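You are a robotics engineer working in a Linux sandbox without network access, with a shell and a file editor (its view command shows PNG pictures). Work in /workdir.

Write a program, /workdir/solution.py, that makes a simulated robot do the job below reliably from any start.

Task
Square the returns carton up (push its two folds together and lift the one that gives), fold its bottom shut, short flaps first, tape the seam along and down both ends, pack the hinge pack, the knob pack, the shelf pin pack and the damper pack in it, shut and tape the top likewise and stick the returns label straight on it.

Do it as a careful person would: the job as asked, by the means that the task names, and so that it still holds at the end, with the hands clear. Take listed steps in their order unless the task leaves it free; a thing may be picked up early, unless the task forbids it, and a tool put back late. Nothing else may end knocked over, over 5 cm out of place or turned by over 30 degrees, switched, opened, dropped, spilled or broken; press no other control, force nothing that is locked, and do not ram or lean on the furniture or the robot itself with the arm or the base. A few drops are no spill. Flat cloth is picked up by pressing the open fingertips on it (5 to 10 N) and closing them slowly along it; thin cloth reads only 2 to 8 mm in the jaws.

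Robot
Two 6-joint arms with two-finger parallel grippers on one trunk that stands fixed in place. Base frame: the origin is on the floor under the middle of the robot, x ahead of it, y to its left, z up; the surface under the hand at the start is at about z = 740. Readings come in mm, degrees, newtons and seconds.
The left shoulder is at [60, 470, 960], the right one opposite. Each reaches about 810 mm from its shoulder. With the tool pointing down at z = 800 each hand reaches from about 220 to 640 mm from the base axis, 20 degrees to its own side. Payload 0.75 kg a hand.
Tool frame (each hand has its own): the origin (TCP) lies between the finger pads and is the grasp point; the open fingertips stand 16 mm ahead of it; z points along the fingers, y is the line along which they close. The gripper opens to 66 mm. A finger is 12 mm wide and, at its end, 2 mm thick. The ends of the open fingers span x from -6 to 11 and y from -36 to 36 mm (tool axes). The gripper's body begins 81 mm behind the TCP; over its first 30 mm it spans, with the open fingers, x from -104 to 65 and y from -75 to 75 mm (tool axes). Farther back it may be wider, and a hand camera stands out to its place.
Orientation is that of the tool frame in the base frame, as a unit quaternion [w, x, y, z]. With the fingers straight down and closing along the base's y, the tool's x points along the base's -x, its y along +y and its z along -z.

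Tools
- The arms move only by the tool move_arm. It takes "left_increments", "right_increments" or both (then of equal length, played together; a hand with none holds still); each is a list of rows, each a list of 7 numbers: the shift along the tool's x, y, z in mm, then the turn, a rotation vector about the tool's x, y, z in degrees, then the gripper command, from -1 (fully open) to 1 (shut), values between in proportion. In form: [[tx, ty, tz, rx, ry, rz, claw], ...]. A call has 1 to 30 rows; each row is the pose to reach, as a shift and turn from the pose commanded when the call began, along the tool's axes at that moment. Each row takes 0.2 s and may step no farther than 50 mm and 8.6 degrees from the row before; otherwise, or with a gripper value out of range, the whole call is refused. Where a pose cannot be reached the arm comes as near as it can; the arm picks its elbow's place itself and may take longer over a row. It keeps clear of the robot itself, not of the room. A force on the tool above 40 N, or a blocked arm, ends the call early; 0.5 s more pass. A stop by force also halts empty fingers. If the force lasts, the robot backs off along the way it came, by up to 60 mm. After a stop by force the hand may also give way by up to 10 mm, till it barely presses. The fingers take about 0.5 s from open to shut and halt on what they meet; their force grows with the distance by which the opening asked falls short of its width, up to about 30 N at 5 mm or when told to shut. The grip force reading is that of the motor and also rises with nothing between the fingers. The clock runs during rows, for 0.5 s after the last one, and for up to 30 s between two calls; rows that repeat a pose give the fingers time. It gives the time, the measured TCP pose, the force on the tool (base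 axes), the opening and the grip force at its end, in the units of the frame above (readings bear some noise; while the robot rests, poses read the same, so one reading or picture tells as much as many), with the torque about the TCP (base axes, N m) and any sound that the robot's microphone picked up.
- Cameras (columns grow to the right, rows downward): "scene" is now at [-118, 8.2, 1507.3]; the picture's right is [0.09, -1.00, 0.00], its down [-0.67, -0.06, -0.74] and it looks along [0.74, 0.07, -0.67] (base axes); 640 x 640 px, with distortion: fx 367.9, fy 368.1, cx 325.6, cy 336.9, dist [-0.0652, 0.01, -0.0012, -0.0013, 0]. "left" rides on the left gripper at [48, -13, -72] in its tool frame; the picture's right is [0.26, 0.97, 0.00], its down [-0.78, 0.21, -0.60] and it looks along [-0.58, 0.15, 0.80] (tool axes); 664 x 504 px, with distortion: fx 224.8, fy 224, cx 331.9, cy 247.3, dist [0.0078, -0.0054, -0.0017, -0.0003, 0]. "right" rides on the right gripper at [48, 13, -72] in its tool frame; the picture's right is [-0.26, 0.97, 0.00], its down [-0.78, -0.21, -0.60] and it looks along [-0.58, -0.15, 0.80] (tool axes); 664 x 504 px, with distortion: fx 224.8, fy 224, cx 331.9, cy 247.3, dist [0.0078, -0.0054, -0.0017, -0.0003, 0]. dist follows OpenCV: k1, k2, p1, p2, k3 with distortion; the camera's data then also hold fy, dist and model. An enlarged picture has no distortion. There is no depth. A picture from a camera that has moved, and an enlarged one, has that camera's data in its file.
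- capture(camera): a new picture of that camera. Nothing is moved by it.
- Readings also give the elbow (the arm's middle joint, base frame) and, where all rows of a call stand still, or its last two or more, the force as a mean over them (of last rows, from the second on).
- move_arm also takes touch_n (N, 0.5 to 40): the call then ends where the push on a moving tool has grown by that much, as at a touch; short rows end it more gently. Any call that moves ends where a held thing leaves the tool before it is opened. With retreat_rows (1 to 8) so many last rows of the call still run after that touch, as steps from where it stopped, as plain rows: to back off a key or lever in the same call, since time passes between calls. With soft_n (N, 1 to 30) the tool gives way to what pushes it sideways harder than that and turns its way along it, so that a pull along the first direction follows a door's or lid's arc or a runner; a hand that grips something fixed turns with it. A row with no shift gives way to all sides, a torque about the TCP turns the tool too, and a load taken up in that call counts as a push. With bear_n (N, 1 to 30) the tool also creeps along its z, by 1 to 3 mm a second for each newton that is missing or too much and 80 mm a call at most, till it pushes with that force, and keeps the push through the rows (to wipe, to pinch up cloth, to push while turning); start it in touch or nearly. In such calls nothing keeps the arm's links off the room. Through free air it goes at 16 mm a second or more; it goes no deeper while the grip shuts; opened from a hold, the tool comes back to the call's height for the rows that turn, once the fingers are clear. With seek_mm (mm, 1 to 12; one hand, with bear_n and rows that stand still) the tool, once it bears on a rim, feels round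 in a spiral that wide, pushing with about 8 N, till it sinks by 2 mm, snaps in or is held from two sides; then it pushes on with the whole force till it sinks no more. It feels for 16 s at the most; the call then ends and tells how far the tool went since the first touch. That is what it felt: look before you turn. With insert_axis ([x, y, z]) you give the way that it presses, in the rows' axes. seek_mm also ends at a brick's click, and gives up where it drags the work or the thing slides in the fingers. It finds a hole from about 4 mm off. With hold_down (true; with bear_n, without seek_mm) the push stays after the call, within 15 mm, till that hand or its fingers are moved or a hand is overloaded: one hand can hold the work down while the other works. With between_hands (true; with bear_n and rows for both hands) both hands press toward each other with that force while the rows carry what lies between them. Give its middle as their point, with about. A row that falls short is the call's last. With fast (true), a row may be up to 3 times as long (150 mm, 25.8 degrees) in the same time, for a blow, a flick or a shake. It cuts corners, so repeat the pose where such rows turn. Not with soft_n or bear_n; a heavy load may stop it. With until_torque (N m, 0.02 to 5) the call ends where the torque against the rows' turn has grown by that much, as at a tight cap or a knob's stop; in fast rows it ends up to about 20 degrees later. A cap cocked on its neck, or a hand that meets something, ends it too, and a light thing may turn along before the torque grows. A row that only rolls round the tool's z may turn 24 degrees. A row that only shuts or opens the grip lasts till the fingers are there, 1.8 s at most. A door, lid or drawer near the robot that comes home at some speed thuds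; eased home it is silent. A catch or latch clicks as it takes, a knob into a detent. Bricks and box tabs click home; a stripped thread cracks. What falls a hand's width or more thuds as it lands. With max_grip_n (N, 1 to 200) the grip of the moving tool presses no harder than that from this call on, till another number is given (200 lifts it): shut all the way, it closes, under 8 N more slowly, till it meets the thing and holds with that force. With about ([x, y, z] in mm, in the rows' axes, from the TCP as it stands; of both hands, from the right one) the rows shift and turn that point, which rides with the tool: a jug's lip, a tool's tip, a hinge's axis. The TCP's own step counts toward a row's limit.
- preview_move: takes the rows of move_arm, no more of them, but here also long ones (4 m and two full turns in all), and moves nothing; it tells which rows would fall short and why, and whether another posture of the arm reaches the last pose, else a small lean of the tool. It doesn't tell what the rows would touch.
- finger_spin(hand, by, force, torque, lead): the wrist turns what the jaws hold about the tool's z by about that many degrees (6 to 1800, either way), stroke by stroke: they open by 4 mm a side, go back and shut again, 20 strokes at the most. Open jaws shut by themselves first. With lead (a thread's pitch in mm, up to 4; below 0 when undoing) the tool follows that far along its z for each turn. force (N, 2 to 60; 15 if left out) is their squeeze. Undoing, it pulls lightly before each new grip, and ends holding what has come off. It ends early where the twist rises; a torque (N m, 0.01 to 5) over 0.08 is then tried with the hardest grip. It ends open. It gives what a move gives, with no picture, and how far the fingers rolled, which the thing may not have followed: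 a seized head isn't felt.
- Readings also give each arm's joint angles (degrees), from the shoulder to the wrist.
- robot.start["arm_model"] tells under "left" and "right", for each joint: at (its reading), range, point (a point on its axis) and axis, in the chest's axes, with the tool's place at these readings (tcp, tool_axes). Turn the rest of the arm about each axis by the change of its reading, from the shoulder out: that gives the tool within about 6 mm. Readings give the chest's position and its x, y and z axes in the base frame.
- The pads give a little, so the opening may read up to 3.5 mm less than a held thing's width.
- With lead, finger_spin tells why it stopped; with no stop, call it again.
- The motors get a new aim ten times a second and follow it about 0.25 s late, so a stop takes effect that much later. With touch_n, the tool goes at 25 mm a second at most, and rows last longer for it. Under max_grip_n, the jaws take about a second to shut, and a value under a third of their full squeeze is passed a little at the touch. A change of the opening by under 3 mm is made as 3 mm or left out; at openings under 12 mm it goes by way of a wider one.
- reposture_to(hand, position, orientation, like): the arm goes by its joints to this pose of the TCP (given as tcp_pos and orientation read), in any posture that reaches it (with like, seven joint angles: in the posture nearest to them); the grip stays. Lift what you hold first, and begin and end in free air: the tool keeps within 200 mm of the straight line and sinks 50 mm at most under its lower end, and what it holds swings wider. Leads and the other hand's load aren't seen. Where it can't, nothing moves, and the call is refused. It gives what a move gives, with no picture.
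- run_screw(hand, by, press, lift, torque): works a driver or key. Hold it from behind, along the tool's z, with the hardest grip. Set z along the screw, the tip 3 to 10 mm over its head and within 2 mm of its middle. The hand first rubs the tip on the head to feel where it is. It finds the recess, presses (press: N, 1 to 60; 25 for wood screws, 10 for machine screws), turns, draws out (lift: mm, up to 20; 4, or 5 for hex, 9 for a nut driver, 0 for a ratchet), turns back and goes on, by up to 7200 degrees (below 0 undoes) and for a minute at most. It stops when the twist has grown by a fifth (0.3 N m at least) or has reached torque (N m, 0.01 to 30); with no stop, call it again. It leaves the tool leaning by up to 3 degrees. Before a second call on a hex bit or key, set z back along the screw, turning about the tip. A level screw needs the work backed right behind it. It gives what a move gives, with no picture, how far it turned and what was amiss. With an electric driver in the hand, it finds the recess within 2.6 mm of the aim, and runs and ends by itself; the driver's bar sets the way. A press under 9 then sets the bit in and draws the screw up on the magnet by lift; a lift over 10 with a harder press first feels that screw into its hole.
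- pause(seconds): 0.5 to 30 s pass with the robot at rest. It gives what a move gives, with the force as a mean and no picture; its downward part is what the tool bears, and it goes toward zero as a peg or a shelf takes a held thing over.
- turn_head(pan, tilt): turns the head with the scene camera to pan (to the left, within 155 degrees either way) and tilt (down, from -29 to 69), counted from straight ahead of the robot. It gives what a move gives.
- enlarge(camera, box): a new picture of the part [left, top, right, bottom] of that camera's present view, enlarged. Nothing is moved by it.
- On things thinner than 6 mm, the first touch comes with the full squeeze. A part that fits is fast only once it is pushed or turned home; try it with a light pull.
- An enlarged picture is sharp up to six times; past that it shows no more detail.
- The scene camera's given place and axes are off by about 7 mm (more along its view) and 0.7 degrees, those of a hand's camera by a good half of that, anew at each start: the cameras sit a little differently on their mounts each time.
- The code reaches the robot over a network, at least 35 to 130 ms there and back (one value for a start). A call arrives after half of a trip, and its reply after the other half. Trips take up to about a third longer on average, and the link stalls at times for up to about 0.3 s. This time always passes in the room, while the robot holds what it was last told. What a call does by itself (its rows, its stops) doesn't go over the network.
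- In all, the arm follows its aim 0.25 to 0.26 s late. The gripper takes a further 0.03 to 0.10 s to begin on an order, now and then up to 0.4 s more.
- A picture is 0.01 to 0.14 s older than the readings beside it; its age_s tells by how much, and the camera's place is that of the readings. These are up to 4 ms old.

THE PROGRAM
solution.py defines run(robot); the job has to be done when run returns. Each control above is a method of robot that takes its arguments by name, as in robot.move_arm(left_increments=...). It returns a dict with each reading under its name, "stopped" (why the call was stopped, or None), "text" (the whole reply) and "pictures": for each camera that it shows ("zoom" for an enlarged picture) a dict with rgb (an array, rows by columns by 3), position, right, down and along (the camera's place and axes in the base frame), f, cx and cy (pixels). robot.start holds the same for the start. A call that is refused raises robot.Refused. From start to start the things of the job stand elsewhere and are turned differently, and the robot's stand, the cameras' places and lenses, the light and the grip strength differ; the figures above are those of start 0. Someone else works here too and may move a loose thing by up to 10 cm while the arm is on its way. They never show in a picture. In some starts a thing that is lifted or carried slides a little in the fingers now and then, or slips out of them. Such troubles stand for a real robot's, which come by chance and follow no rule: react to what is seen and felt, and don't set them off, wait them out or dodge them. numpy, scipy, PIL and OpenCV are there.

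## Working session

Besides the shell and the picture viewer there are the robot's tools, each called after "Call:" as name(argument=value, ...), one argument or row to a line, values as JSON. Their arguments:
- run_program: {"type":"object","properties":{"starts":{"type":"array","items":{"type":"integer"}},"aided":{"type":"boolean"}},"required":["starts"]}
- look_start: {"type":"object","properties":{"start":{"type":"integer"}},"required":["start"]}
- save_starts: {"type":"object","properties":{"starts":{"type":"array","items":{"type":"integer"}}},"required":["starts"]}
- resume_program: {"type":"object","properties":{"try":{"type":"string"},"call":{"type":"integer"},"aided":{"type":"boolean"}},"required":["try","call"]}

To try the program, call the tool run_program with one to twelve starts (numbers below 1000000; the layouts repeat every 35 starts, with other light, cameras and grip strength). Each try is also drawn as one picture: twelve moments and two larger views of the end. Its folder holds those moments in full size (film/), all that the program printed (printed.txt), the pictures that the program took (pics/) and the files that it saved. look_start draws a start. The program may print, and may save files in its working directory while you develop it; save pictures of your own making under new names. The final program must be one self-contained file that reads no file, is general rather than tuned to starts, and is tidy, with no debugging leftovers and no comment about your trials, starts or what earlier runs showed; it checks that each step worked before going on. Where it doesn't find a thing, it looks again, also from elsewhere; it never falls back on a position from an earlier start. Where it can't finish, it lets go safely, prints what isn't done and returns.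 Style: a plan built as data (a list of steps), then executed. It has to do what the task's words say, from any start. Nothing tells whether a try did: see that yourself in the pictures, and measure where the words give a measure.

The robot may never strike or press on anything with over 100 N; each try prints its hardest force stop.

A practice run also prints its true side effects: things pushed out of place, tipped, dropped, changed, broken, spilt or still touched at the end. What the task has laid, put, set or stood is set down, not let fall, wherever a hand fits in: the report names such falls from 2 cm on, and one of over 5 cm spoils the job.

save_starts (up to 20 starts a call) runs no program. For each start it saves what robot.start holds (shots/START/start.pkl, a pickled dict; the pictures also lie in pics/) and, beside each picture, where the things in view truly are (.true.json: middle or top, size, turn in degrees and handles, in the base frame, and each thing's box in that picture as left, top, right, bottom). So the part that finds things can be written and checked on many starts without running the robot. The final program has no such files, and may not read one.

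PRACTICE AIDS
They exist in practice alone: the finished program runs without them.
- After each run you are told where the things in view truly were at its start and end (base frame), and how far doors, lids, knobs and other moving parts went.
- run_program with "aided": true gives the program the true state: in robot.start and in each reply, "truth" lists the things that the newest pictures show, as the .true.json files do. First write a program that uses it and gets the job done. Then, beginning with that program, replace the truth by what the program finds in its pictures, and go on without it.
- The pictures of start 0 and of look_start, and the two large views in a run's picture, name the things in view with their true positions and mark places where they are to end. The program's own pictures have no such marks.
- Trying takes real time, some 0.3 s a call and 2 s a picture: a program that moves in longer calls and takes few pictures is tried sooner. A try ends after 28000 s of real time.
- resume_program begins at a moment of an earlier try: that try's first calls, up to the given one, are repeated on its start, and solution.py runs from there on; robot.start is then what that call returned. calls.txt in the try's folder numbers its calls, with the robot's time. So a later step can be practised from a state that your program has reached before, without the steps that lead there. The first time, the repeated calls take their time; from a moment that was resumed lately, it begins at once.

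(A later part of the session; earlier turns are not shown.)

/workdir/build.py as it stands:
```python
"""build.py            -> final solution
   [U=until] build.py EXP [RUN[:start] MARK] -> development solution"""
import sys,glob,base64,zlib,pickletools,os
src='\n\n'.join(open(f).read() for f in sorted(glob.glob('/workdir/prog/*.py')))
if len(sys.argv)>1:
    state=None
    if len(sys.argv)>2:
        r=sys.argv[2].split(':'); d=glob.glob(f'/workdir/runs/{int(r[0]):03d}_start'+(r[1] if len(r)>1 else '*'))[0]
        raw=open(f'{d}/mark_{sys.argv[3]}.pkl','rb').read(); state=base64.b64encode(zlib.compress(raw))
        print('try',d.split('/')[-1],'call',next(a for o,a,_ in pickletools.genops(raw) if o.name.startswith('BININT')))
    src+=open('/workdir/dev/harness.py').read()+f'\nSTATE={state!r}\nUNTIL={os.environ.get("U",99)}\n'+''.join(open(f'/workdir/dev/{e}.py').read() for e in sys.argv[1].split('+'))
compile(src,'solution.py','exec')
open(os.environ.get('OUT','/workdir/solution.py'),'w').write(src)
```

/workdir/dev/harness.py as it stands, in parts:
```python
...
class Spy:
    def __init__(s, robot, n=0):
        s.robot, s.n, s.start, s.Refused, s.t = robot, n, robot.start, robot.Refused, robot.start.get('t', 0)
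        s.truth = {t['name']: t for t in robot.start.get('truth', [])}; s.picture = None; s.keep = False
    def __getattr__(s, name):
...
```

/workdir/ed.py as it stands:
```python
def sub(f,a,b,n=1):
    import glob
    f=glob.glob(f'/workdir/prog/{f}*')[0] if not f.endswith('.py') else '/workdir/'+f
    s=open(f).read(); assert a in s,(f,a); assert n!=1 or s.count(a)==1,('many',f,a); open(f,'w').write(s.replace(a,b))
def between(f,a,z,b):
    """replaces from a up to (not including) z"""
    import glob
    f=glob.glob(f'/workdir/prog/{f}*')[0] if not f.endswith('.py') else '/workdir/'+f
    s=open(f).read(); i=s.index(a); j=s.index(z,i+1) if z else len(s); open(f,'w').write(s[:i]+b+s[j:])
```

```bash
cd /workdir && python3 build.py p
```

```text
(no output)
```

Call:
run_program(
  starts=[133,134,135,136,137,138,139,105,107,109,124,128],
)

```text
start 133: the program ran to its end; ended at 7 s after 6 calls; force stops 0; side effects: none; picture: runs/066_start133/film.png
truly, at the start (base frame, mm): returns carton middle [381.0, -181.0, 742.0], turned -98.0 degrees; hinge pack middle [318.0, 40.0, 759.0], turned -96.0 degrees; returns carton inside top [337.0, -175.0, 828.0], turned -98.0 degrees; knob pack middle [310.0, 256.0, 758.0], turned -170.0 degrees; shelf pin pack middle [402.0, 102.0, 755.0], turned 119.0 degrees; damper pack middle [421.0, 275.0, 756.0], turned 84.0 degrees; returns label middle [545.0, 149.0, 815.0], turned -90.0 degrees; returns carton left bottom flap middle [297.0, -135.0, 749.0], turned to 0.0 degrees (shut 90.0, open 0.0); returns carton left wall middle [386.0, -146.0, 749.0], turned to 2.0 degrees (shut 90.0, open 0.0); returns carton front bottom flap middle [288.0, -169.0, 742.0], turned to 0.0 degrees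 (shut 90.0, open 0.0); returns carton left top flap middle [475.0, -158.0, 749.0], turned to 0.0 degrees (shut 90.0, open 0.0); returns carton front top flap middle [474.0, -194.0, 742.0], turned to 0.0 degrees (shut 90.0, open 0.0); returns carton back bottom flap middle [266.0, -337.0, 752.0], turned to 0.0 degrees (shut 90.0, open 0.0); returns carton back wall middle [359.0, -350.0, 752.0], turned to 178.0 degrees (shut 90.0, open 0.0); returns carton back top flap middle [452.0, -362.0, 752.0], turned to 0.0 degrees (shut 90.0, open 0.0); label feeder middle [571.0, 149.0, 777.0], turned -90.0 degrees
truly, at the end (base frame, mm): returns carton middle [381.0, -181.0, 742.0], turned -98.0 degrees; hinge pack middle [318.0, 40.0, 759.0], turned -96.0 degrees; returns carton inside top [337.0, -175.0, 828.0], turned -98.0 degrees; knob pack middle [310.0, 256.0, 758.0], turned -170.0 degrees; shelf pin pack middle [402.0, 102.0, 755.0], turned 119.0 degrees; damper pack middle [421.0, 275.0, 756.0], turned 84.0 degrees; returns label middle [545.0, 149.0, 815.0], turned -90.0 degrees; red tape gun middle [424.0, -576.0, 769.0], turned 10.0 degrees; returns carton back wall middle [359.0, -350.0, 752.0], turned to 178.0 degrees (shut 90.0, open 0.0); returns carton back top flap middle [452.0, -362.0, 752.0], turned to 0.0 degrees (shut 90.0, open 0.0); returns carton back bottom flap middle [266.0, -337.0, 752.0], turned to 0.0 degrees (shut 90.0, open 0.0)
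truly, parts that move: returns carton left bottom flap turns from 90 (shut) to 0 (open) degrees: 0 at the start, 0 to 0 on the way, 0 at the end; returns carton left wall turns from 90 (shut) to 0 (open) degrees: 2 at the start, 2 to 2 on the way, 2 at the end; returns carton front bottom flap turns from 90 (shut) to 0 (open) degrees: 0 at the start, 0 to 0 on the way, 0 at the end; returns carton left top flap turns from 90 (shut) to 0 (open) degrees: 0 at the start, 0 to 0 on the way, 0 at the end; returns carton front top flap turns from 90 (shut) to 0 (open) degrees: 0 at the start, 0 to 0 on the way, 0 at the end; returns carton back bottom flap turns from 90 (shut) to 0 (open) degrees: 0 at the start, 0 to 0 on the way, 0 at the end; returns carton back wall turns from 90 (shut) to 0 (open) degrees: 178 at the start, 178 to 178 on the way, 178 at the end; returns carton back top flap turns from 90 (shut) to 0 (open) degrees: 0 at the start, 0 to 0 on the way, 0 at the end

start 134: the program ran to its end; ended at 6 s after 6 calls; force stops 0; side effects: none; picture: runs/066_start134/film.png
truly, at the start (base frame, mm): returns carton middle [400.0, -115.0, 742.0], turned -90.0 degrees; hinge pack middle [295.0, 90.0, 759.0], turned -91.0 degrees; returns carton inside top [355.0, -115.0, 828.0], turned -90.0 degrees; knob pack middle [295.0, 238.0, 758.0], turned -103.0 degrees; shelf pin pack middle [424.0, 91.0, 755.0], turned 153.0 degrees; damper pack middle [402.0, 208.0, 756.0], turned 90.0 degrees; returns label middle [545.0, 130.0, 815.0], turned -90.0 degrees; returns carton front bottom flap middle [306.0, -115.0, 742.0], turned to 0.0 degrees (shut 90.0, open 0.0); returns carton left bottom flap middle [310.0, -80.0, 749.0],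 turned to 0.0 degrees (shut 90.0, open 0.0); returns carton left wall middle [400.0, -80.0, 749.0], turned to 2.0 degrees (shut 90.0, open 0.0); returns carton back bottom flap middle [306.0, -285.0, 752.0], turned to 0.0 degrees (shut 90.0, open 0.0); returns carton back wall middle [400.0, -285.0, 752.0], turned to 178.0 degrees (shut 90.0, open 0.0); returns carton left top flap middle [490.0, -80.0, 749.0], turned to 0.0 degrees (shut 90.0, open 0.0); returns carton front top flap middle [494.0, -115.0, 742.0], turned to 0.0 degrees (shut 90.0, open 0.0); returns carton back top flap middle [494.0, -285.0, 752.0], turned to 0.0 degrees (shut 90.0, open 0.0); label feeder middle [571.0, 130.0, 777.0], turned -90.0 degrees
truly, at the end (base frame, mm): returns carton middle [400.0, -115.0, 742.0], turned -90.0 degrees; hinge pack middle [295.0, 90.0, 759.0], turned -91.0 degrees; returns carton inside top [355.0, -115.0, 828.0], turned -90.0 degrees; knob pack middle [295.0, 238.0, 758.0], turned -103.0 degrees; shelf pin pack middle [424.0, 91.0, 755.0], turned 153.0 degrees; damper pack middle [402.0, 208.0, 756.0], turned 90.0 degrees; returns label middle [545.0, 130.0, 815.0], turned -90.0 degrees; red tape gun middle [424.0, -576.0, 769.0], turned 10.0 degrees; returns carton right bottom flap middle [310.0, -320.0, 745.0], turned to -0.0 degrees (shut 90.0, open 0.0); returns carton back wall middle [400.0, -285.0, 752.0], turned to 178.0 degrees (shut 90.0, open 0.0); returns carton back bottom flap middle [306.0, -285.0, 752.0], turned to 0.0 degrees (shut 90.0, open 0.0); returns carton back top flap middle [494.0, -285.0, 752.0], turned to 0.0 degrees (shut 90.0, open 0.0)
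truly, parts that move: returns carton front bottom flap turns from 90 (shut) to 0 (open) degrees: 0 at the start, 0 to 0 on the way, 0 at the end; returns carton left bottom flap turns from 90 (shut) to 0 (open) degrees: 0 at the start, 0 to 0 on the way, 0 at the end; returns carton left wall turns from 90 (shut) to 0 (open) degrees: 2 at the start, 2 to 2 on the way, 2 at the end; returns carton back bottom flap turns from 90 (shut) to 0 (open) degrees: 0 at the start, 0 to 0 on the way, 0 at the end; returns carton back wall turns from 90 (shut) to 0 (open) degrees: 178 at the start, 178 to 178 on the way, 178 at the end; returns carton left top flap turns from 90 (shut) to 0 (open) degrees: 0 at the start, 0 to 0 on the way, 0 at the end; returns carton front top flap turns from 90 (shut) to 0 (open) degrees: 0 at the start, 0 to 0 on the way, 0 at the end; returns carton back top flap turns from 90 (shut) to 0 (open) degrees: 0 at the start, 0 to 0 on the way, 0 at the end

start 135: the program ran to its end; ended at 6 s after 6 calls; force stops 0; side effects: none; picture: runs/066_start135/film.png
truly, at the start (base frame, mm): returns carton middle [368.0, -171.0, 742.0], turned -85.0 degrees; hinge pack middle [262.0, 49.0, 759.0], turned -95.0 degrees; returns carton inside top [323.0, -175.0, 828.0], turned -85.0 degrees; knob pack middle [352.0, 274.0, 758.0], turned -83.0 degrees; shelf pin pack middle [346.0, 58.0, 755.0], turned -92.0 degrees; damper pack middle [429.0, 166.0, 756.0], turned 87.0 degrees; returns label middle [539.0, 176.0, 815.0], turned -114.0 degrees; label feeder middle [563.0, 166.0, 777.0], turned -114.0 degrees; returns carton left bottom flap middle [275.0, -144.0, 749.0], turned to 0.0 degrees (shut 90.0, open 0.0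); returns carton front bottom flap middle [274.0, -179.0, 742.0], turned to 0.0 degrees (shut 90.0, open 0.0); returns carton left wall middle [365.0, -136.0, 749.0], turned to 2.0 degrees (shut 90.0, open 0.0); returns carton left top flap middle [454.0, -129.0, 749.0], turned to 0.0 degrees (shut 90.0, open 0.0); returns carton front top flap middle [461.0, -164.0, 742.0], turned to 0.0 degrees (shut 90.0, open 0.0); returns carton back bottom flap middle [288.0, -348.0, 752.0], turned to 0.0 degrees (shut 90.0, open 0.0); returns carton back wall middle [382.0, -341.0, 752.0], turned to 178.0 degrees (shut 90.0, open 0.0); returns carton back top flap middle [475.0, -333.0, 752.0], turned to 0.0 degrees (shut 90.0, open 0.0)
truly, at the end (base frame, mm): returns carton middle [368.0, -171.0, 742.0], turned -85.0 degrees; hinge pack middle [262.0, 49.0, 759.0], turned -95.0 degrees; returns carton inside top [323.0, -175.0, 828.0], turned -85.0 degrees; knob pack middle [352.0, 274.0, 758.0], turned -83.0 degrees; shelf pin pack middle [346.0, 58.0, 755.0], turned -92.0 degrees; damper pack middle [429.0, 166.0, 756.0], turned 87.0 degrees; returns label middle [539.0, 176.0, 815.0], turned -114.0 degrees; red tape gun middle [424.0, -626.0, 769.0], turned 10.0 degrees; returns carton back wall middle [382.0, -341.0, 752.0], turned to 178.0 degrees (shut 90.0, open 0.0); returns carton back bottom flap middle [288.0, -348.0, 752.0], turned to 0.0 degrees (shut 90.0, open 0.0); returns carton back top flap middle [475.0, -333.0, 752.0], turned to 0.0 degrees (shut 90.0, open 0.0)
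truly, parts that move: returns carton left bottom flap turns from 90 (shut) to 0 (open) degrees: 0 at the start, 0 to 0 on the way, 0 at the end; returns carton front bottom flap turns from 90 (shut) to 0 (open) degrees: 0 at the start, 0 to 0 on the way, 0 at the end; returns carton left wall turns from 90 (shut) to 0 (open) degrees: 2 at the start, 2 to 2 on the way, 2 at the end; returns carton left top flap turns from 90 (shut) to 0 (open) degrees: 0 at the start, 0 to 0 on the way, 0 at the end; returns carton front top flap turns from 90 (shut) to 0 (open) degrees: 0 at the start, 0 to 0 on the way, 0 at the end; returns carton back bottom flap turns from 90 (shut) to 0 (open) degrees: 0 at the start, 0 to 0 on the way, 0 at the end; returns carton back wall turns from 90 (shut) to 0 (open) degrees: 178 at the start, 178 to 178 on the way, 178 at the end; returns carton back top flap turns from 90 (shut) to 0 (open) degrees: 0 at the start, 0 to 0 on the way, 0 at the end

start 136: the program ran to its end; ended at 6 s after 6 calls; force stops 0; side effects: none; picture: runs/066_start136/film.png
truly, at the start (base frame, mm): returns carton middle [469.0, -197.0, 742.0], turned -95.0 degrees; hinge pack middle [347.0, 21.0, 759.0], turned 30.0 degrees; returns carton inside top [424.0, -193.0, 828.0], turned -95.0 degrees; knob pack middle [339.0, 150.0, 758.0], turned -42.0 degrees; shelf pin pack middle [514.0, 6.0, 755.0], turned 106.0 degrees; damper pack middle [518.0, 191.0, 756.0], turned 31.0 degrees; returns label middle [595.0, 80.0, 815.0], turned -90.0 degrees; returns carton back wall middle [453.0, -366.0, 752.0], turned to 178.0 degrees (shut 90.0, open 0.0); returns carton back bottom flap middle [360.0, -357.0, 752.0], turned to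 0.0 degrees (shut 90.0, open 0.0); returns carton front bottom flap middle [375.0, -188.0, 742.0], turned to 0.0 degrees (shut 90.0, open 0.0); returns carton left wall middle [472.0, -162.0, 749.0], turned to 2.0 degrees (shut 90.0, open 0.0); returns carton left bottom flap middle [382.0, -153.0, 749.0], turned to 0.0 degrees (shut 90.0, open 0.0); returns carton back top flap middle [546.0, -375.0, 752.0], turned to 0.0 degrees (shut 90.0, open 0.0); returns carton front top flap middle [562.0, -205.0, 742.0], turned to 0.0 degrees (shut 90.0, open 0.0); returns carton left top flap middle [561.0, -170.0, 749.0], turned to 0.0 degrees (shut 90.0, open 0.0); label feeder middle [621.0, 80.0, 777.0], turned -90.0 degrees
truly, at the end (base frame, mm): returns carton middle [469.0, -197.0, 742.0], turned -95.0 degrees; hinge pack middle [347.0, 21.0, 759.0], turned 30.0 degrees; returns carton inside top [424.0, -193.0, 828.0], turned -95.0 degrees; knob pack middle [339.0, 150.0, 758.0], turned -42.0 degrees; shelf pin pack middle [514.0, 6.0, 755.0], turned 106.0 degrees; damper pack middle [518.0, 191.0, 756.0], turned 31.0 degrees; returns label middle [595.0, 80.0, 815.0], turned -90.0 degrees; returns carton back bottom flap middle [360.0, -357.0, 752.0], turned to 0.0 degrees (shut 90.0, open 0.0); returns carton back wall middle [453.0, -366.0, 752.0], turned to 178.0 degrees (shut 90.0, open 0.0); red tape gun middle [474.0, -626.0, 769.0], turned 10.0 degrees; returns carton back top flap middle [546.0, -375.0, 752.0], turned to 0.0 degrees (shut 90.0, open 0.0)
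truly, parts that move: returns carton back wall turns from 90 (shut) to 0 (open) degrees: 178 at the start, 178 to 178 on the way, 178 at the end; returns carton back bottom flap turns from 90 (shut) to 0 (open) degrees: 0 at the start, 0 to 0 on the way, 0 at the end; returns carton front bottom flap turns from 90 (shut) to 0 (open) degrees: 0 at the start, 0 to 0 on the way, 0 at the end; returns carton left wall turns from 90 (shut) to 0 (open) degrees: 2 at the start, 2 to 2 on the way, 2 at the end; returns carton left bottom flap turns from 90 (shut) to 0 (open) degrees: 0 at the start, 0 to 0 on the way, 0 at the end; returns carton back top flap turns from 90 (shut) to 0 (open) degrees: 0 at the start, 0 to 0 on the way, 0 at the end; returns carton front top flap turns from 90 (shut) to 0 (open) degrees: 0 at the start, 0 to 0 on the way, 0 at the end; returns carton left top flap turns from 90 (shut) to 0 (open) degrees: 0 at the start, 0 to 0 on the way, 0 at the end

start 137: the program ran to its end; ended at 6 s after 6 calls; force stops 0; side effects: none; picture: runs/066_start137/film.png
truly, at the start (base frame, mm): returns carton middle [417.0, -116.0, 742.0], turned -89.0 degrees; hinge pack middle [323.0, 102.0, 759.0], turned 80.0 degrees; returns carton inside top [373.0, -117.0, 828.0], turned -89.0 degrees; knob pack middle [364.0, 217.0, 758.0], turned 134.0 degrees; shelf pin pack middle [469.0, 60.0, 755.0], turned -168.0 degrees; damper pack middle [481.0, 312.0, 756.0], turned -155.0 degrees; returns label middle [604.0, 20.0, 815.0], turned -115.0 degrees; returns carton left bottom flap middle [327.0, -82.0, 749.0], turned to 0.0 degrees (shut 90.0, open 0.0); returns carton front bottom flap middle [323.0, -117.0, 742.0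], turned to 0.0 degrees (shut 90.0, open 0.0); returns carton left wall middle [417.0, -81.0, 749.0], turned to 2.0 degrees (shut 90.0, open 0.0); returns carton left top flap middle [507.0, -80.0, 749.0], turned to 0.0 degrees (shut 90.0, open 0.0); returns carton front top flap middle [511.0, -115.0, 742.0], turned to 0.0 degrees (shut 90.0, open 0.0); returns carton back bottom flap middle [325.0, -287.0, 752.0], turned to 0.0 degrees (shut 90.0, open 0.0); returns carton back wall middle [419.0, -286.0, 752.0], turned to 178.0 degrees (shut 90.0, open 0.0); returns carton right bottom flap middle [330.0, -322.0, 745.0], turned to -0.0 degrees (shut 90.0, open 0.0); returns carton back top flap middle [513.0, -285.0, 752.0], turned to 0.0 degrees (shut 90.0, open 0.0)
truly, at the end (base frame, mm): returns carton middle [417.0, -116.0, 742.0], turned -89.0 degrees; hinge pack middle [323.0, 102.0, 759.0], turned 80.0 degrees; returns carton inside top [373.0, -117.0, 828.0], turned -89.0 degrees; knob pack middle [364.0, 217.0, 758.0], turned 134.0 degrees; shelf pin pack middle [469.0, 60.0, 755.0], turned -168.0 degrees; damper pack middle [481.0, 312.0, 756.0], turned -155.0 degrees; returns label middle [604.0, 20.0, 815.0], turned -115.0 degrees; red tape gun middle [424.0, -576.0, 769.0], turned 10.0 degrees; returns carton right bottom flap middle [330.0, -322.0, 745.0], turned to -0.0 degrees (shut 90.0, open 0.0); returns carton back bottom flap middle [325.0, -287.0, 752.0], turned to 0.0 degrees (shut 90.0, open 0.0); returns carton back wall middle [419.0, -286.0, 752.0], turned to 178.0 degrees (shut 90.0, open 0.0); returns carton back top flap middle [513.0, -285.0, 752.0], turned to 0.0 degrees (shut 90.0, open 0.0)
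truly, parts that move: returns carton left bottom flap turns from 90 (shut) to 0 (open) degrees: 0 at the start, 0 to 0 on the way, 0 at the end; returns carton front bottom flap turns from 90 (shut) to 0 (open) degrees: 0 at the start, 0 to 0 on the way, 0 at the end; returns carton left wall turns from 90 (shut) to 0 (open) degrees: 2 at the start, 2 to 2 on the way, 2 at the end; returns carton left top flap turns from 90 (shut) to 0 (open) degrees: 0 at the start, 0 to 0 on the way, 0 at the end; returns carton front top flap turns from 90 (shut) to 0 (open) degrees: 0 at the start, 0 to 0 on the way, 0 at the end; returns carton back bottom flap turns from 90 (shut) to 0 (open) degrees: 0 at the start, 0 to 0 on the way, 0 at the end; returns carton back wall turns from 90 (shut) to 0 (open) degrees: 178 at the start, 178 to 178 on the way, 178 at the end; returns carton right bottom flap turns from 90 (shut) to 0 (open) degrees: -0 at the start, -0 to -0 on the way, -0 at the end

start 138: the program ran to its end; ended at 7 s after 6 calls; force stops 0; side effects: none; picture: runs/066_start138/film.png
truly, at the start (base frame, mm): returns carton middle [403.0, -219.0, 742.0], turned -68.0 degrees; hinge pack middle [344.0, -33.0, 759.0], turned 173.0 degrees; returns carton inside top [362.0, -236.0, 828.0], turned -68.0 degrees; knob pack middle [329.0, 117.0, 758.0], turned 101.0 degrees; shelf pin pack middle [493.0, 2.0, 755.0], turned -88.0 degrees; damper pack middle [485.0, 171.0, 756.0], turned -42.0 degrees; returns label middle [597.0, 97.0, 815.0], turned -73.0 degrees; returns carton back wall middle [468.0, -376.0, 752.0], turned to 178.0 degrees (shut 90.0, open 0.0); returns carton back bottom flap middle [381.0, -411.0, 752.0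], turned to 0.0 degrees (shut 90.0, open 0.0); returns carton front bottom flap middle [316.0, -254.0, 742.0], turned to 0.0 degrees (shut 90.0, open 0.0); returns carton left wall middle [390.0, -186.0, 749.0], turned to 2.0 degrees (shut 90.0, open 0.0); returns carton left bottom flap middle [307.0, -220.0, 749.0], turned to 0.0 degrees (shut 90.0, open 0.0); returns carton back top flap middle [555.0, -340.0, 752.0], turned to 0.0 degrees (shut 90.0, open 0.0); returns carton front top flap middle [490.0, -183.0, 742.0], turned to 0.0 degrees (shut 90.0, open 0.0); returns carton left top flap middle [473.0, -152.0, 749.0], turned to 0.0 degrees (shut 90.0, open 0.0); carton leaflet middle [791.0, -226.0, 873.0], turned -77.0 degrees
truly, at the end (base frame, mm): returns carton middle [403.0, -219.0, 742.0], turned -68.0 degrees; hinge pack middle [344.0, -33.0, 759.0], turned 173.0 degrees; returns carton inside top [362.0, -236.0, 828.0], turned -68.0 degrees; knob pack middle [329.0, 117.0, 758.0], turned 101.0 degrees; shelf pin pack middle [493.0, 2.0, 755.0], turned -88.0 degrees; damper pack middle [485.0, 171.0, 756.0], turned -42.0 degrees; returns label middle [597.0, 97.0, 815.0], turned -73.0 degrees; returns carton back bottom flap middle [381.0, -411.0, 752.0], turned to 0.0 degrees (shut 90.0, open 0.0); returns carton back wall middle [468.0, -376.0, 752.0], turned to 178.0 degrees (shut 90.0, open 0.0); red tape gun middle [474.0, -676.0, 769.0], turned 10.0 degrees; returns carton back top flap middle [555.0, -340.0, 752.0], turned to 0.0 degrees (shut 90.0, open 0.0); returns carton front bottom flap middle [316.0, -254.0, 742.0], turned to 0.0 degrees (shut 90.0, open 0.0)
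truly, parts that move: returns carton back wall turns from 90 (shut) to 0 (open) degrees: 178 at the start, 178 to 178 on the way, 178 at the end; returns carton back bottom flap turns from 90 (shut) to 0 (open) degrees: 0 at the start, 0 to 0 on the way, 0 at the end; returns carton front bottom flap turns from 90 (shut) to 0 (open) degrees: 0 at the start, 0 to 0 on the way, 0 at the end; returns carton left wall turns from 90 (shut) to 0 (open) degrees: 2 at the start, 2 to 2 on the way, 2 at the end; returns carton left bottom flap turns from 90 (shut) to 0 (open) degrees: 0 at the start, 0 to 0 on the way, 0 at the end; returns carton back top flap turns from 90 (shut) to 0 (open) degrees: 0 at the start, 0 to 0 on the way, 0 at the end; returns carton front top flap turns from 90 (shut) to 0 (open) degrees: 0 at the start, 0 to 0 on the way, 0 at the end; returns carton left top flap turns from 90 (shut) to 0 (open) degrees: 0 at the start, 0 to 0 on the way, 0 at the end

start 139: the program ran to its end; ended at 7 s after 6 calls; force stops 0; side effects: none; picture: runs/066_start139/film.png
truly, at the start (base frame, mm): returns carton middle [400.0, -165.0, 742.0], turned -90.0 degrees; hinge pack middle [295.0, 40.0, 759.0], turned -91.0 degrees; returns carton inside top [355.0, -165.0, 828.0], turned -90.0 degrees; knob pack middle [291.0, 195.0, 758.0], turned 118.0 degrees; shelf pin pack middle [383.0, 12.0, 755.0], turned 90.0 degrees; damper pack middle [412.0, 111.0, 756.0], turned -62.0 degrees; returns label middle [545.0, 80.0, 815.0], turned -90.0 degrees; returns carton front bottom flap middle [306.0, -165.0, 742.0], turned to 0.0 degrees (shut 90.0, open 0.0); returns carton left wall middle [400.0, -130.0, 749.0], turned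 to 2.0 degrees (shut 90.0, open 0.0); returns carton left bottom flap middle [310.0, -130.0, 749.0], turned to 0.0 degrees (shut 90.0, open 0.0); returns carton back wall middle [400.0, -335.0, 752.0], turned to 178.0 degrees (shut 90.0, open 0.0); returns carton back bottom flap middle [306.0, -335.0, 752.0], turned to 0.0 degrees (shut 90.0, open 0.0); label feeder middle [571.0, 80.0, 777.0], turned -90.0 degrees; returns carton left top flap middle [490.0, -130.0, 749.0], turned to 0.0 degrees (shut 90.0, open 0.0); returns carton front top flap middle [494.0, -165.0, 742.0], turned to 0.0 degrees (shut 90.0, open 0.0); returns carton back top flap middle [494.0, -335.0, 752.0], turned to 0.0 degrees (shut 90.0, open 0.0)
truly, at the end (base frame, mm): returns carton middle [400.0, -165.0, 742.0], turned -90.0 degrees; hinge pack middle [295.0, 40.0, 759.0], turned -91.0 degrees; returns carton inside top [355.0, -165.0, 828.0], turned -90.0 degrees; knob pack middle [291.0, 195.0, 758.0], turned 118.0 degrees; shelf pin pack middle [383.0, 12.0, 755.0], turned 90.0 degrees; damper pack middle [412.0, 111.0, 756.0], turned -62.0 degrees; returns label middle [545.0, 80.0, 815.0], turned -90.0 degrees; red tape gun middle [424.0, -626.0, 769.0], turned 10.0 degrees; returns carton back wall middle [400.0, -335.0, 752.0], turned to 178.0 degrees (shut 90.0, open 0.0); returns carton back bottom flap middle [306.0, -335.0, 752.0], turned to 0.0 degrees (shut 90.0, open 0.0); returns carton back top flap middle [494.0, -335.0, 752.0], turned to 0.0 degrees (shut 90.0, open 0.0)
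truly, parts that move: returns carton front bottom flap turns from 90 (shut) to 0 (open) degrees: 0 at the start, 0 to 0 on the way, 0 at the end; returns carton left wall turns from 90 (shut) to 0 (open) degrees: 2 at the start, 2 to 2 on the way, 2 at the end; returns carton left bottom flap turns from 90 (shut) to 0 (open) degrees: 0 at the start, 0 to 0 on the way, 0 at the end; returns carton back wall turns from 90 (shut) to 0 (open) degrees: 178 at the start, 178 to 178 on the way, 178 at the end; returns carton back bottom flap turns from 90 (shut) to 0 (open) degrees: 0 at the start, 0 to 0 on the way, 0 at the end; returns carton left top flap turns from 90 (shut) to 0 (open) degrees: 0 at the start, 0 to 0 on the way, 0 at the end; returns carton front top flap turns from 90 (shut) to 0 (open) degrees: 0 at the start, 0 to 0 on the way, 0 at the end; returns carton back top flap turns from 90 (shut) to 0 (open) degrees: 0 at the start, 0 to 0 on the way, 0 at the end

start 105: the program ran to its end; ended at 7 s after 6 calls; force stops 0; side effects: none; picture: runs/066_start105/film.png
truly, at the start (base frame, mm): returns carton middle [450.0, -65.0, 742.0], turned -90.0 degrees; hinge pack middle [348.0, 120.0, 759.0], turned -171.0 degrees; returns carton inside top [405.0, -65.0, 828.0], turned -90.0 degrees; knob pack middle [331.0, 227.0, 758.0], turned 142.0 degrees; shelf pin pack middle [495.0, 147.0, 755.0], turned -100.0 degrees; damper pack middle [528.0, 309.0, 756.0], turned 36.0 degrees; returns label middle [595.0, 180.0, 815.0], turned -90.0 degrees; returns carton left bottom flap middle [360.0, -30.0, 749.0], turned to 0.0 degrees (shut 90.0, open 0.0); returns carton front bottom flap middle [356.0, -65.0, 742.0],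 turned to 0.0 degrees (shut 90.0, open 0.0); returns carton left wall middle [450.0, -30.0, 749.0], turned to 2.0 degrees (shut 90.0, open 0.0); returns carton back bottom flap middle [356.0, -235.0, 752.0], turned to 0.0 degrees (shut 90.0, open 0.0); returns carton back wall middle [450.0, -235.0, 752.0], turned to 178.0 degrees (shut 90.0, open 0.0); returns carton left top flap middle [540.0, -30.0, 749.0], turned to 0.0 degrees (shut 90.0, open 0.0); returns carton front top flap middle [544.0, -65.0, 742.0], turned to 0.0 degrees (shut 90.0, open 0.0); returns carton back top flap middle [544.0, -235.0, 752.0], turned to 0.0 degrees (shut 90.0, open 0.0); label feeder middle [621.0, 180.0, 777.0], turned -90.0 degrees
truly, at the end (base frame, mm): returns carton middle [450.0, -65.0, 742.0], turned -90.0 degrees; hinge pack middle [348.0, 120.0, 759.0], turned -171.0 degrees; returns carton inside top [405.0, -65.0, 828.0], turned -90.0 degrees; knob pack middle [331.0, 227.0, 758.0], turned 142.0 degrees; shelf pin pack middle [495.0, 147.0, 755.0], turned -100.0 degrees; damper pack middle [528.0, 309.0, 756.0], turned 36.0 degrees; returns label middle [595.0, 180.0, 815.0], turned -90.0 degrees; red tape gun middle [474.0, -526.0, 769.0], turned 10.0 degrees; returns carton right bottom flap middle [360.0, -270.0, 745.0], turned to -0.0 degrees (shut 90.0, open 0.0); returns carton right wall middle [450.0, -270.0, 745.0], turned to 2.0 degrees (shut 90.0, open 0.0); returns carton back bottom flap middle [356.0, -235.0, 752.0], turned to 0.0 degrees (shut 90.0, open 0.0); returns carton back wall middle [450.0, -235.0, 752.0], turned to 178.0 degrees (shut 90.0, open 0.0)
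truly, parts that move: returns carton left bottom flap turns from 90 (shut) to 0 (open) degrees: 0 at the start, 0 to 0 on the way, 0 at the end; returns carton front bottom flap turns from 90 (shut) to 0 (open) degrees: 0 at the start, 0 to 0 on the way, 0 at the end; returns carton left wall turns from 90 (shut) to 0 (open) degrees: 2 at the start, 2 to 2 on the way, 2 at the end; returns carton back bottom flap turns from 90 (shut) to 0 (open) degrees: 0 at the start, 0 to 0 on the way, 0 at the end; returns carton back wall turns from 90 (shut) to 0 (open) degrees: 178 at the start, 178 to 178 on the way, 178 at the end; returns carton left top flap turns from 90 (shut) to 0 (open) degrees: 0 at the start, 0 to 0 on the way, 0 at the end; returns carton front top flap turns from 90 (shut) to 0 (open) degrees: 0 at the start, 0 to 0 on the way, 0 at the end; returns carton back top flap turns from 90 (shut) to 0 (open) degrees: 0 at the start, 0 to 0 on the way, 0 at the end

start 107: the program ran to its end; ended at 7 s after 6 calls; force stops 0; side effects: none; picture: runs/066_start107/film.png
truly, at the start (base frame, mm): returns carton middle [300.0, -183.0, 742.0], turned -96.0 degrees; hinge pack middle [283.0, 33.0, 759.0], turned -32.0 degrees; returns carton inside top [256.0, -178.0, 828.0], turned -96.0 degrees; knob pack middle [225.0, 182.0, 758.0], turned -178.0 degrees; shelf pin pack middle [531.0, -153.0, 755.0], turned 126.0 degrees; damper pack middle [367.0, 186.0, 756.0], turned 93.0 degrees; returns label middle [530.0, 114.0, 815.0], turned -72.0 degrees; label feeder middle [555.0, 122.0, 777.0], turned -72.0 degrees; returns carton left wall middle [303.0, -148.0, 749.0], turned to 2.0 degrees (shut 90.0, open 0.0); returns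 carton left top flap middle [393.0, -157.0, 749.0], turned to 0.0 degrees (shut 90.0, open 0.0); returns carton front top flap middle [393.0, -193.0, 742.0], turned to 0.0 degrees (shut 90.0, open 0.0); returns carton left bottom flap middle [214.0, -139.0, 749.0], turned to 0.0 degrees (shut 90.0, open 0.0); returns carton back top flap middle [376.0, -362.0, 752.0], turned to 0.0 degrees (shut 90.0, open 0.0); returns carton back wall middle [283.0, -352.0, 752.0], turned to 178.0 degrees (shut 90.0, open 0.0); returns carton front bottom flap middle [207.0, -173.0, 742.0], turned to 0.0 degrees (shut 90.0, open 0.0); returns carton back bottom flap middle [189.0, -342.0, 752.0], turned to 0.0 degrees (shut 90.0, open 0.0)
truly, at the end (base frame, mm): returns carton middle [300.0, -183.0, 742.0], turned -96.0 degrees; hinge pack middle [283.0, 33.0, 759.0], turned -32.0 degrees; returns carton inside top [256.0, -178.0, 828.0], turned -96.0 degrees; knob pack middle [225.0, 182.0, 758.0], turned -178.0 degrees; shelf pin pack middle [531.0, -153.0, 755.0], turned 126.0 degrees; damper pack middle [367.0, 186.0, 756.0], turned 93.0 degrees; returns label middle [530.0, 114.0, 815.0], turned -72.0 degrees; red tape gun middle [374.0, -626.0, 769.0], turned 10.0 degrees; returns carton back top flap middle [376.0, -362.0, 752.0], turned to 0.0 degrees (shut 90.0, open 0.0); returns carton back wall middle [283.0, -352.0, 752.0], turned to 178.0 degrees (shut 90.0, open 0.0); returns carton back bottom flap middle [189.0, -342.0, 752.0], turned to 0.0 degrees (shut 90.0, open 0.0)
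truly, parts that move: returns carton left wall turns from 90 (shut) to 0 (open) degrees: 2 at the start, 2 to 2 on the way, 2 at the end; returns carton left top flap turns from 90 (shut) to 0 (open) degrees: 0 at the start, 0 to 0 on the way, 0 at the end; returns carton front top flap turns from 90 (shut) to 0 (open) degrees: 0 at the start, 0 to 0 on the way, 0 at the end; returns carton left bottom flap turns from 90 (shut) to 0 (open) degrees: 0 at the start, 0 to 0 on the way, 0 at the end; returns carton back top flap turns from 90 (shut) to 0 (open) degrees: 0 at the start, 0 to 0 on the way, 0 at the end; returns carton back wall turns from 90 (shut) to 0 (open) degrees: 178 at the start, 178 to 178 on the way, 178 at the end; returns carton front bottom flap turns from 90 (shut) to 0 (open) degrees: 0 at the start, 0 to 0 on the way, 0 at the end; returns carton back bottom flap turns from 90 (shut) to 0 (open) degrees: 0 at the start, 0 to 0 on the way, 0 at the end

start 109: the program ran to its end; ended at 7 s after 6 calls; force stops 0; side effects: none; picture: runs/066_start109/film.png
truly, at the start (base frame, mm): returns carton middle [398.0, -188.0, 742.0], turned -62.0 degrees; hinge pack middle [335.0, 48.0, 759.0], turned -98.0 degrees; returns carton inside top [359.0, -209.0, 828.0], turned -62.0 degrees; knob pack middle [408.0, 293.0, 758.0], turned 26.0 degrees; shelf pin pack middle [337.0, 160.0, 755.0], turned 142.0 degrees; damper pack middle [439.0, 63.0, 756.0], turned 120.0 degrees; returns label middle [584.0, 176.0, 815.0], turned -85.0 degrees; returns carton left bottom flap middle [302.0, -199.0, 749.0], turned to 0.0 degrees (shut 90.0, open 0.0); returns carton left wall middle [382.0, -157.0, 749.0], turned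 to 2.0 degrees (shut 90.0, open 0.0); returns carton front bottom flap middle [315.0, -232.0, 742.0], turned to 0.0 degrees (shut 90.0, open 0.0); returns carton left top flap middle [462.0, -116.0, 749.0], turned to 0.0 degrees (shut 90.0, open 0.0); returns carton front top flap middle [482.0, -145.0, 742.0], turned to 0.0 degrees (shut 90.0, open 0.0); returns carton back bottom flap middle [394.0, -382.0, 752.0], turned to 0.0 degrees (shut 90.0, open 0.0); returns carton back wall middle [477.0, -339.0, 752.0], turned to 178.0 degrees (shut 90.0, open 0.0); returns carton back top flap middle [560.0, -295.0, 752.0], turned to 0.0 degrees (shut 90.0, open 0.0); label feeder middle [609.0, 179.0, 777.0], turned -85.0 degrees
truly, at the end (base frame, mm): returns carton middle [398.0, -188.0, 742.0], turned -62.0 degrees; hinge pack middle [335.0, 48.0, 759.0], turned -98.0 degrees; returns carton inside top [359.0, -209.0, 828.0], turned -62.0 degrees; knob pack middle [408.0, 293.0, 758.0], turned 26.0 degrees; shelf pin pack middle [337.0, 160.0, 755.0], turned 142.0 degrees; damper pack middle [439.0, 63.0, 756.0], turned 120.0 degrees; returns label middle [584.0, 176.0, 815.0], turned -85.0 degrees; returns carton back bottom flap middle [394.0, -382.0, 752.0], turned to 0.0 degrees (shut 90.0, open 0.0); red tape gun middle [474.0, -576.0, 769.0], turned 10.0 degrees; returns carton back wall middle [477.0, -339.0, 752.0], turned to 178.0 degrees (shut 90.0, open 0.0)
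truly, parts that move: returns carton left bottom flap turns from 90 (shut) to 0 (open) degrees: 0 at the start, 0 to 0 on the way, 0 at the end; returns carton left wall turns from 90 (shut) to 0 (open) degrees: 2 at the start, 2 to 2 on the way, 2 at the end; returns carton front bottom flap turns from 90 (shut) to 0 (open) degrees: 0 at the start, 0 to 0 on the way, 0 at the end; returns carton left top flap turns from 90 (shut) to 0 (open) degrees: 0 at the start, 0 to 0 on the way, 0 at the end; returns carton front top flap turns from 90 (shut) to 0 (open) degrees: 0 at the start, 0 to 0 on the way, 0 at the end; returns carton back bottom flap turns from 90 (shut) to 0 (open) degrees: 0 at the start, 0 to 0 on the way, 0 at the end; returns carton back wall turns from 90 (shut) to 0 (open) degrees: 178 at the start, 178 to 178 on the way, 178 at the end; returns carton back top flap turns from 90 (shut) to 0 (open) degrees: 0 at the start, 0 to 0 on the way, 0 at the end

start 124: the program ran to its end; ended at 6 s after 6 calls; force stops 0; side effects: none; picture: runs/066_start124/film.png
truly, at the start (base frame, mm): returns carton middle [382.0, -173.0, 742.0], turned -90.0 degrees; hinge pack middle [307.0, 34.0, 759.0], turned -55.0 degrees; returns carton inside top [337.0, -173.0, 828.0], turned -90.0 degrees; knob pack middle [241.0, 256.0, 758.0], turned 154.0 degrees; shelf pin pack middle [231.0, 162.0, 755.0], turned 65.0 degrees; damper pack middle [399.0, 33.0, 756.0], turned -100.0 degrees; returns label middle [495.0, 80.0, 815.0], turned -90.0 degrees; returns carton back wall middle [383.0, -343.0, 752.0], turned to 178.0 degrees (shut 90.0, open 0.0); returns carton left wall middle [382.0, -138.0, 749.0], turned to 2.0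 degrees (shut 90.0, open 0.0); returns carton back bottom flap middle [289.0, -343.0, 752.0], turned to 0.0 degrees (shut 90.0, open 0.0); returns carton front bottom flap middle [288.0, -173.0, 742.0], turned to 0.0 degrees (shut 90.0, open 0.0); returns carton left bottom flap middle [292.0, -138.0, 749.0], turned to 0.0 degrees (shut 90.0, open 0.0); returns carton back top flap middle [477.0, -342.0, 752.0], turned to 0.0 degrees (shut 90.0, open 0.0); returns carton front top flap middle [476.0, -172.0, 742.0], turned to 0.0 degrees (shut 90.0, open 0.0); returns carton left top flap middle [472.0, -137.0, 749.0], turned to 0.0 degrees (shut 90.0, open 0.0); label feeder middle [521.0, 80.0, 777.0], turned -90.0 degrees
truly, at the end (base frame, mm): returns carton middle [382.0, -173.0, 742.0], turned -90.0 degrees; hinge pack middle [307.0, 34.0, 759.0], turned -55.0 degrees; returns carton inside top [337.0, -173.0, 828.0], turned -90.0 degrees; knob pack middle [241.0, 256.0, 758.0], turned 154.0 degrees; shelf pin pack middle [231.0, 162.0, 755.0], turned 65.0 degrees; damper pack middle [399.0, 33.0, 756.0], turned -100.0 degrees; returns label middle [495.0, 80.0, 815.0], turned -90.0 degrees; red tape gun middle [374.0, -626.0, 769.0], turned 10.0 degrees; returns carton back wall middle [383.0, -343.0, 752.0], turned to 178.0 degrees (shut 90.0, open 0.0); returns carton back bottom flap middle [289.0, -343.0, 752.0], turned to 0.0 degrees (shut 90.0, open 0.0); returns carton back top flap middle [477.0, -342.0, 752.0], turned to 0.0 degrees (shut 90.0, open 0.0)
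truly, parts that move: returns carton back wall turns from 90 (shut) to 0 (open) degrees: 178 at the start, 178 to 178 on the way, 178 at the end; returns carton left wall turns from 90 (shut) to 0 (open) degrees: 2 at the start, 2 to 2 on the way, 2 at the end; returns carton back bottom flap turns from 90 (shut) to 0 (open) degrees: 0 at the start, 0 to 0 on the way, 0 at the end; returns carton front bottom flap turns from 90 (shut) to 0 (open) degrees: 0 at the start, 0 to 0 on the way, 0 at the end; returns carton left bottom flap turns from 90 (shut) to 0 (open) degrees: 0 at the start, 0 to 0 on the way, 0 at the end; returns carton back top flap turns from 90 (shut) to 0 (open) degrees: 0 at the start, 0 to 0 on the way, 0 at the end; returns carton front top flap turns from 90 (shut) to 0 (open) degrees: 0 at the start, 0 to 0 on the way, 0 at the end; returns carton left top flap turns from 90 (shut) to 0 (open) degrees: 0 at the start, 0 to 0 on the way, 0 at the end

start 128: the program ran to its end; ended at 6 s after 6 calls; force stops 0; side effects: none; picture: runs/066_start128/film.png
truly, at the start (base frame, mm): returns carton middle [443.0, -195.0, 742.0], turned -105.0 degrees; hinge pack middle [326.0, 31.0, 759.0], turned -101.0 degrees; returns carton inside top [400.0, -183.0, 828.0], turned -105.0 degrees; knob pack middle [254.0, 218.0, 758.0], turned 4.0 degrees; shelf pin pack middle [414.0, 26.0, 755.0], turned 99.0 degrees; damper pack middle [342.0, 176.0, 756.0], turned -94.0 degrees; returns label middle [495.0, 80.0, 815.0], turned -90.0 degrees; label feeder middle [521.0, 80.0, 777.0], turned -90.0 degrees; returns carton left bottom flap middle [365.0, -137.0, 749.0], turned to 0.0 degrees (shut 90.0, open 0.0);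 returns carton front bottom flap middle [352.0, -170.0, 742.0], turned to 0.0 degrees (shut 90.0, open 0.0); returns carton left wall middle [452.0, -161.0, 749.0], turned to 2.0 degrees (shut 90.0, open 0.0); returns carton back bottom flap middle [307.0, -334.0, 752.0], turned to 0.0 degrees (shut 90.0, open 0.0); returns carton back wall middle [398.0, -359.0, 752.0], turned to 178.0 degrees (shut 90.0, open 0.0); returns carton left top flap middle [539.0, -185.0, 749.0], turned to 0.0 degrees (shut 90.0, open 0.0); returns carton front top flap middle [533.0, -219.0, 742.0], turned to 0.0 degrees (shut 90.0, open 0.0); returns carton back top flap middle [488.0, -383.0, 752.0], turned to 0.0 degrees (shut 90.0, open 0.0)
truly, at the end (base frame, mm): returns carton middle [443.0, -195.0, 742.0], turned -105.0 degrees; hinge pack middle [326.0, 31.0, 759.0], turned -101.0 degrees; returns carton inside top [400.0, -183.0, 828.0], turned -105.0 degrees; knob pack middle [254.0, 218.0, 758.0], turned 4.0 degrees; shelf pin pack middle [414.0, 26.0, 755.0], turned 99.0 degrees; damper pack middle [342.0, 176.0, 756.0], turned -94.0 degrees; returns label middle [495.0, 80.0, 815.0], turned -90.0 degrees; red tape gun middle [374.0, -626.0, 769.0], turned 10.0 degrees; returns carton back wall middle [398.0, -359.0, 752.0], turned to 178.0 degrees (shut 90.0, open 0.0); returns carton back top flap middle [488.0, -383.0, 752.0], turned to 0.0 degrees (shut 90.0, open 0.0); returns carton back bottom flap middle [307.0, -334.0, 752.0], turned to 0.0 degrees (shut 90.0, open 0.0)
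truly, parts that move: returns carton left bottom flap turns from 90 (shut) to 0 (open) degrees: 0 at the start, 0 to 0 on the way, 0 at the end; returns carton front bottom flap turns from 90 (shut) to 0 (open) degrees: 0 at the start, 0 to 0 on the way, 0 at the end; returns carton left wall turns from 90 (shut) to 0 (open) degrees: 2 at the start, 2 to 2 on the way, 2 at the end; returns carton back bottom flap turns from 90 (shut) to 0 (open) degrees: 0 at the start, 0 to 0 on the way, 0 at the end; returns carton back wall turns from 90 (shut) to 0 (open) degrees: 178 at the start, 178 to 178 on the way, 178 at the end; returns carton left top flap turns from 90 (shut) to 0 (open) degrees: 0 at the start, 0 to 0 on the way, 0 at the end; returns carton front top flap turns from 90 (shut) to 0 (open) degrees: 0 at the start, 0 to 0 on the way, 0 at the end; returns carton back top flap turns from 90 (shut) to 0 (open) degrees: 0 at the start, 0 to 0 on the way, 0 at the end
```

```bash
cd /workdir && cat runs/066_start133/log.txt; grep -h "Error" runs/066_*/log.txt | sort | uniq -c
```

```text
-0 look the table over #0 t0
Traceback (most recent call last):
  File "solution.py", line 2073, in run
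    try: experiment(JOB, RIG)
         ~~~~~~~~~~^^^^^^^^^^
  File "solution.py", line 2171, in experiment
    if not carry_out(job, *step): log('GAVE UP'); return
           ~~~~~~~~~^^^^^^^^^^^^
  File "solution.py", line 1967, in carry_out
    action(job, *arguments)
    ~~~~~~^^^^^^^^^^^^^^^^^
  File "solution.py", line 986, in survey
    rig.obstacles["leaflet"] = leaflet_in(rig.look())
                                          ~~~~~~~~^^
  File "solution.py", line 2121, in look
    with open('views.pkl', 'ab') as f: pickle.dump((SPY.n, camera, {**SPY.picture, 'rgb': png, 'balance': v.balance}, v.pose, {h: (a.joints, a.pose) for h, a in s.arms.items()}, fresh()), f)
                                                                                                                                                                                  ~~~~~^^
  File "solution.py", line 2107, in fresh
    def fresh(): return {k: SPY.truth[k] for k in getattr(SPY, 'fresh', [])}
                                                  ~~~~~~~^^^^^^^^^^^^^^^^^^
TypeError: 'function' object is not iterable

     12 TypeError: 'function' object is not iterable
```

```bash
cd /workdir && python3 - <<'E'
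from ed import *
sub('dev/harness.py',"s.picture = None; s.keep = False","s.picture = None; s.keep = False; s.fresh = []")
E
python3 build.py p
```

```text
(no output)
```

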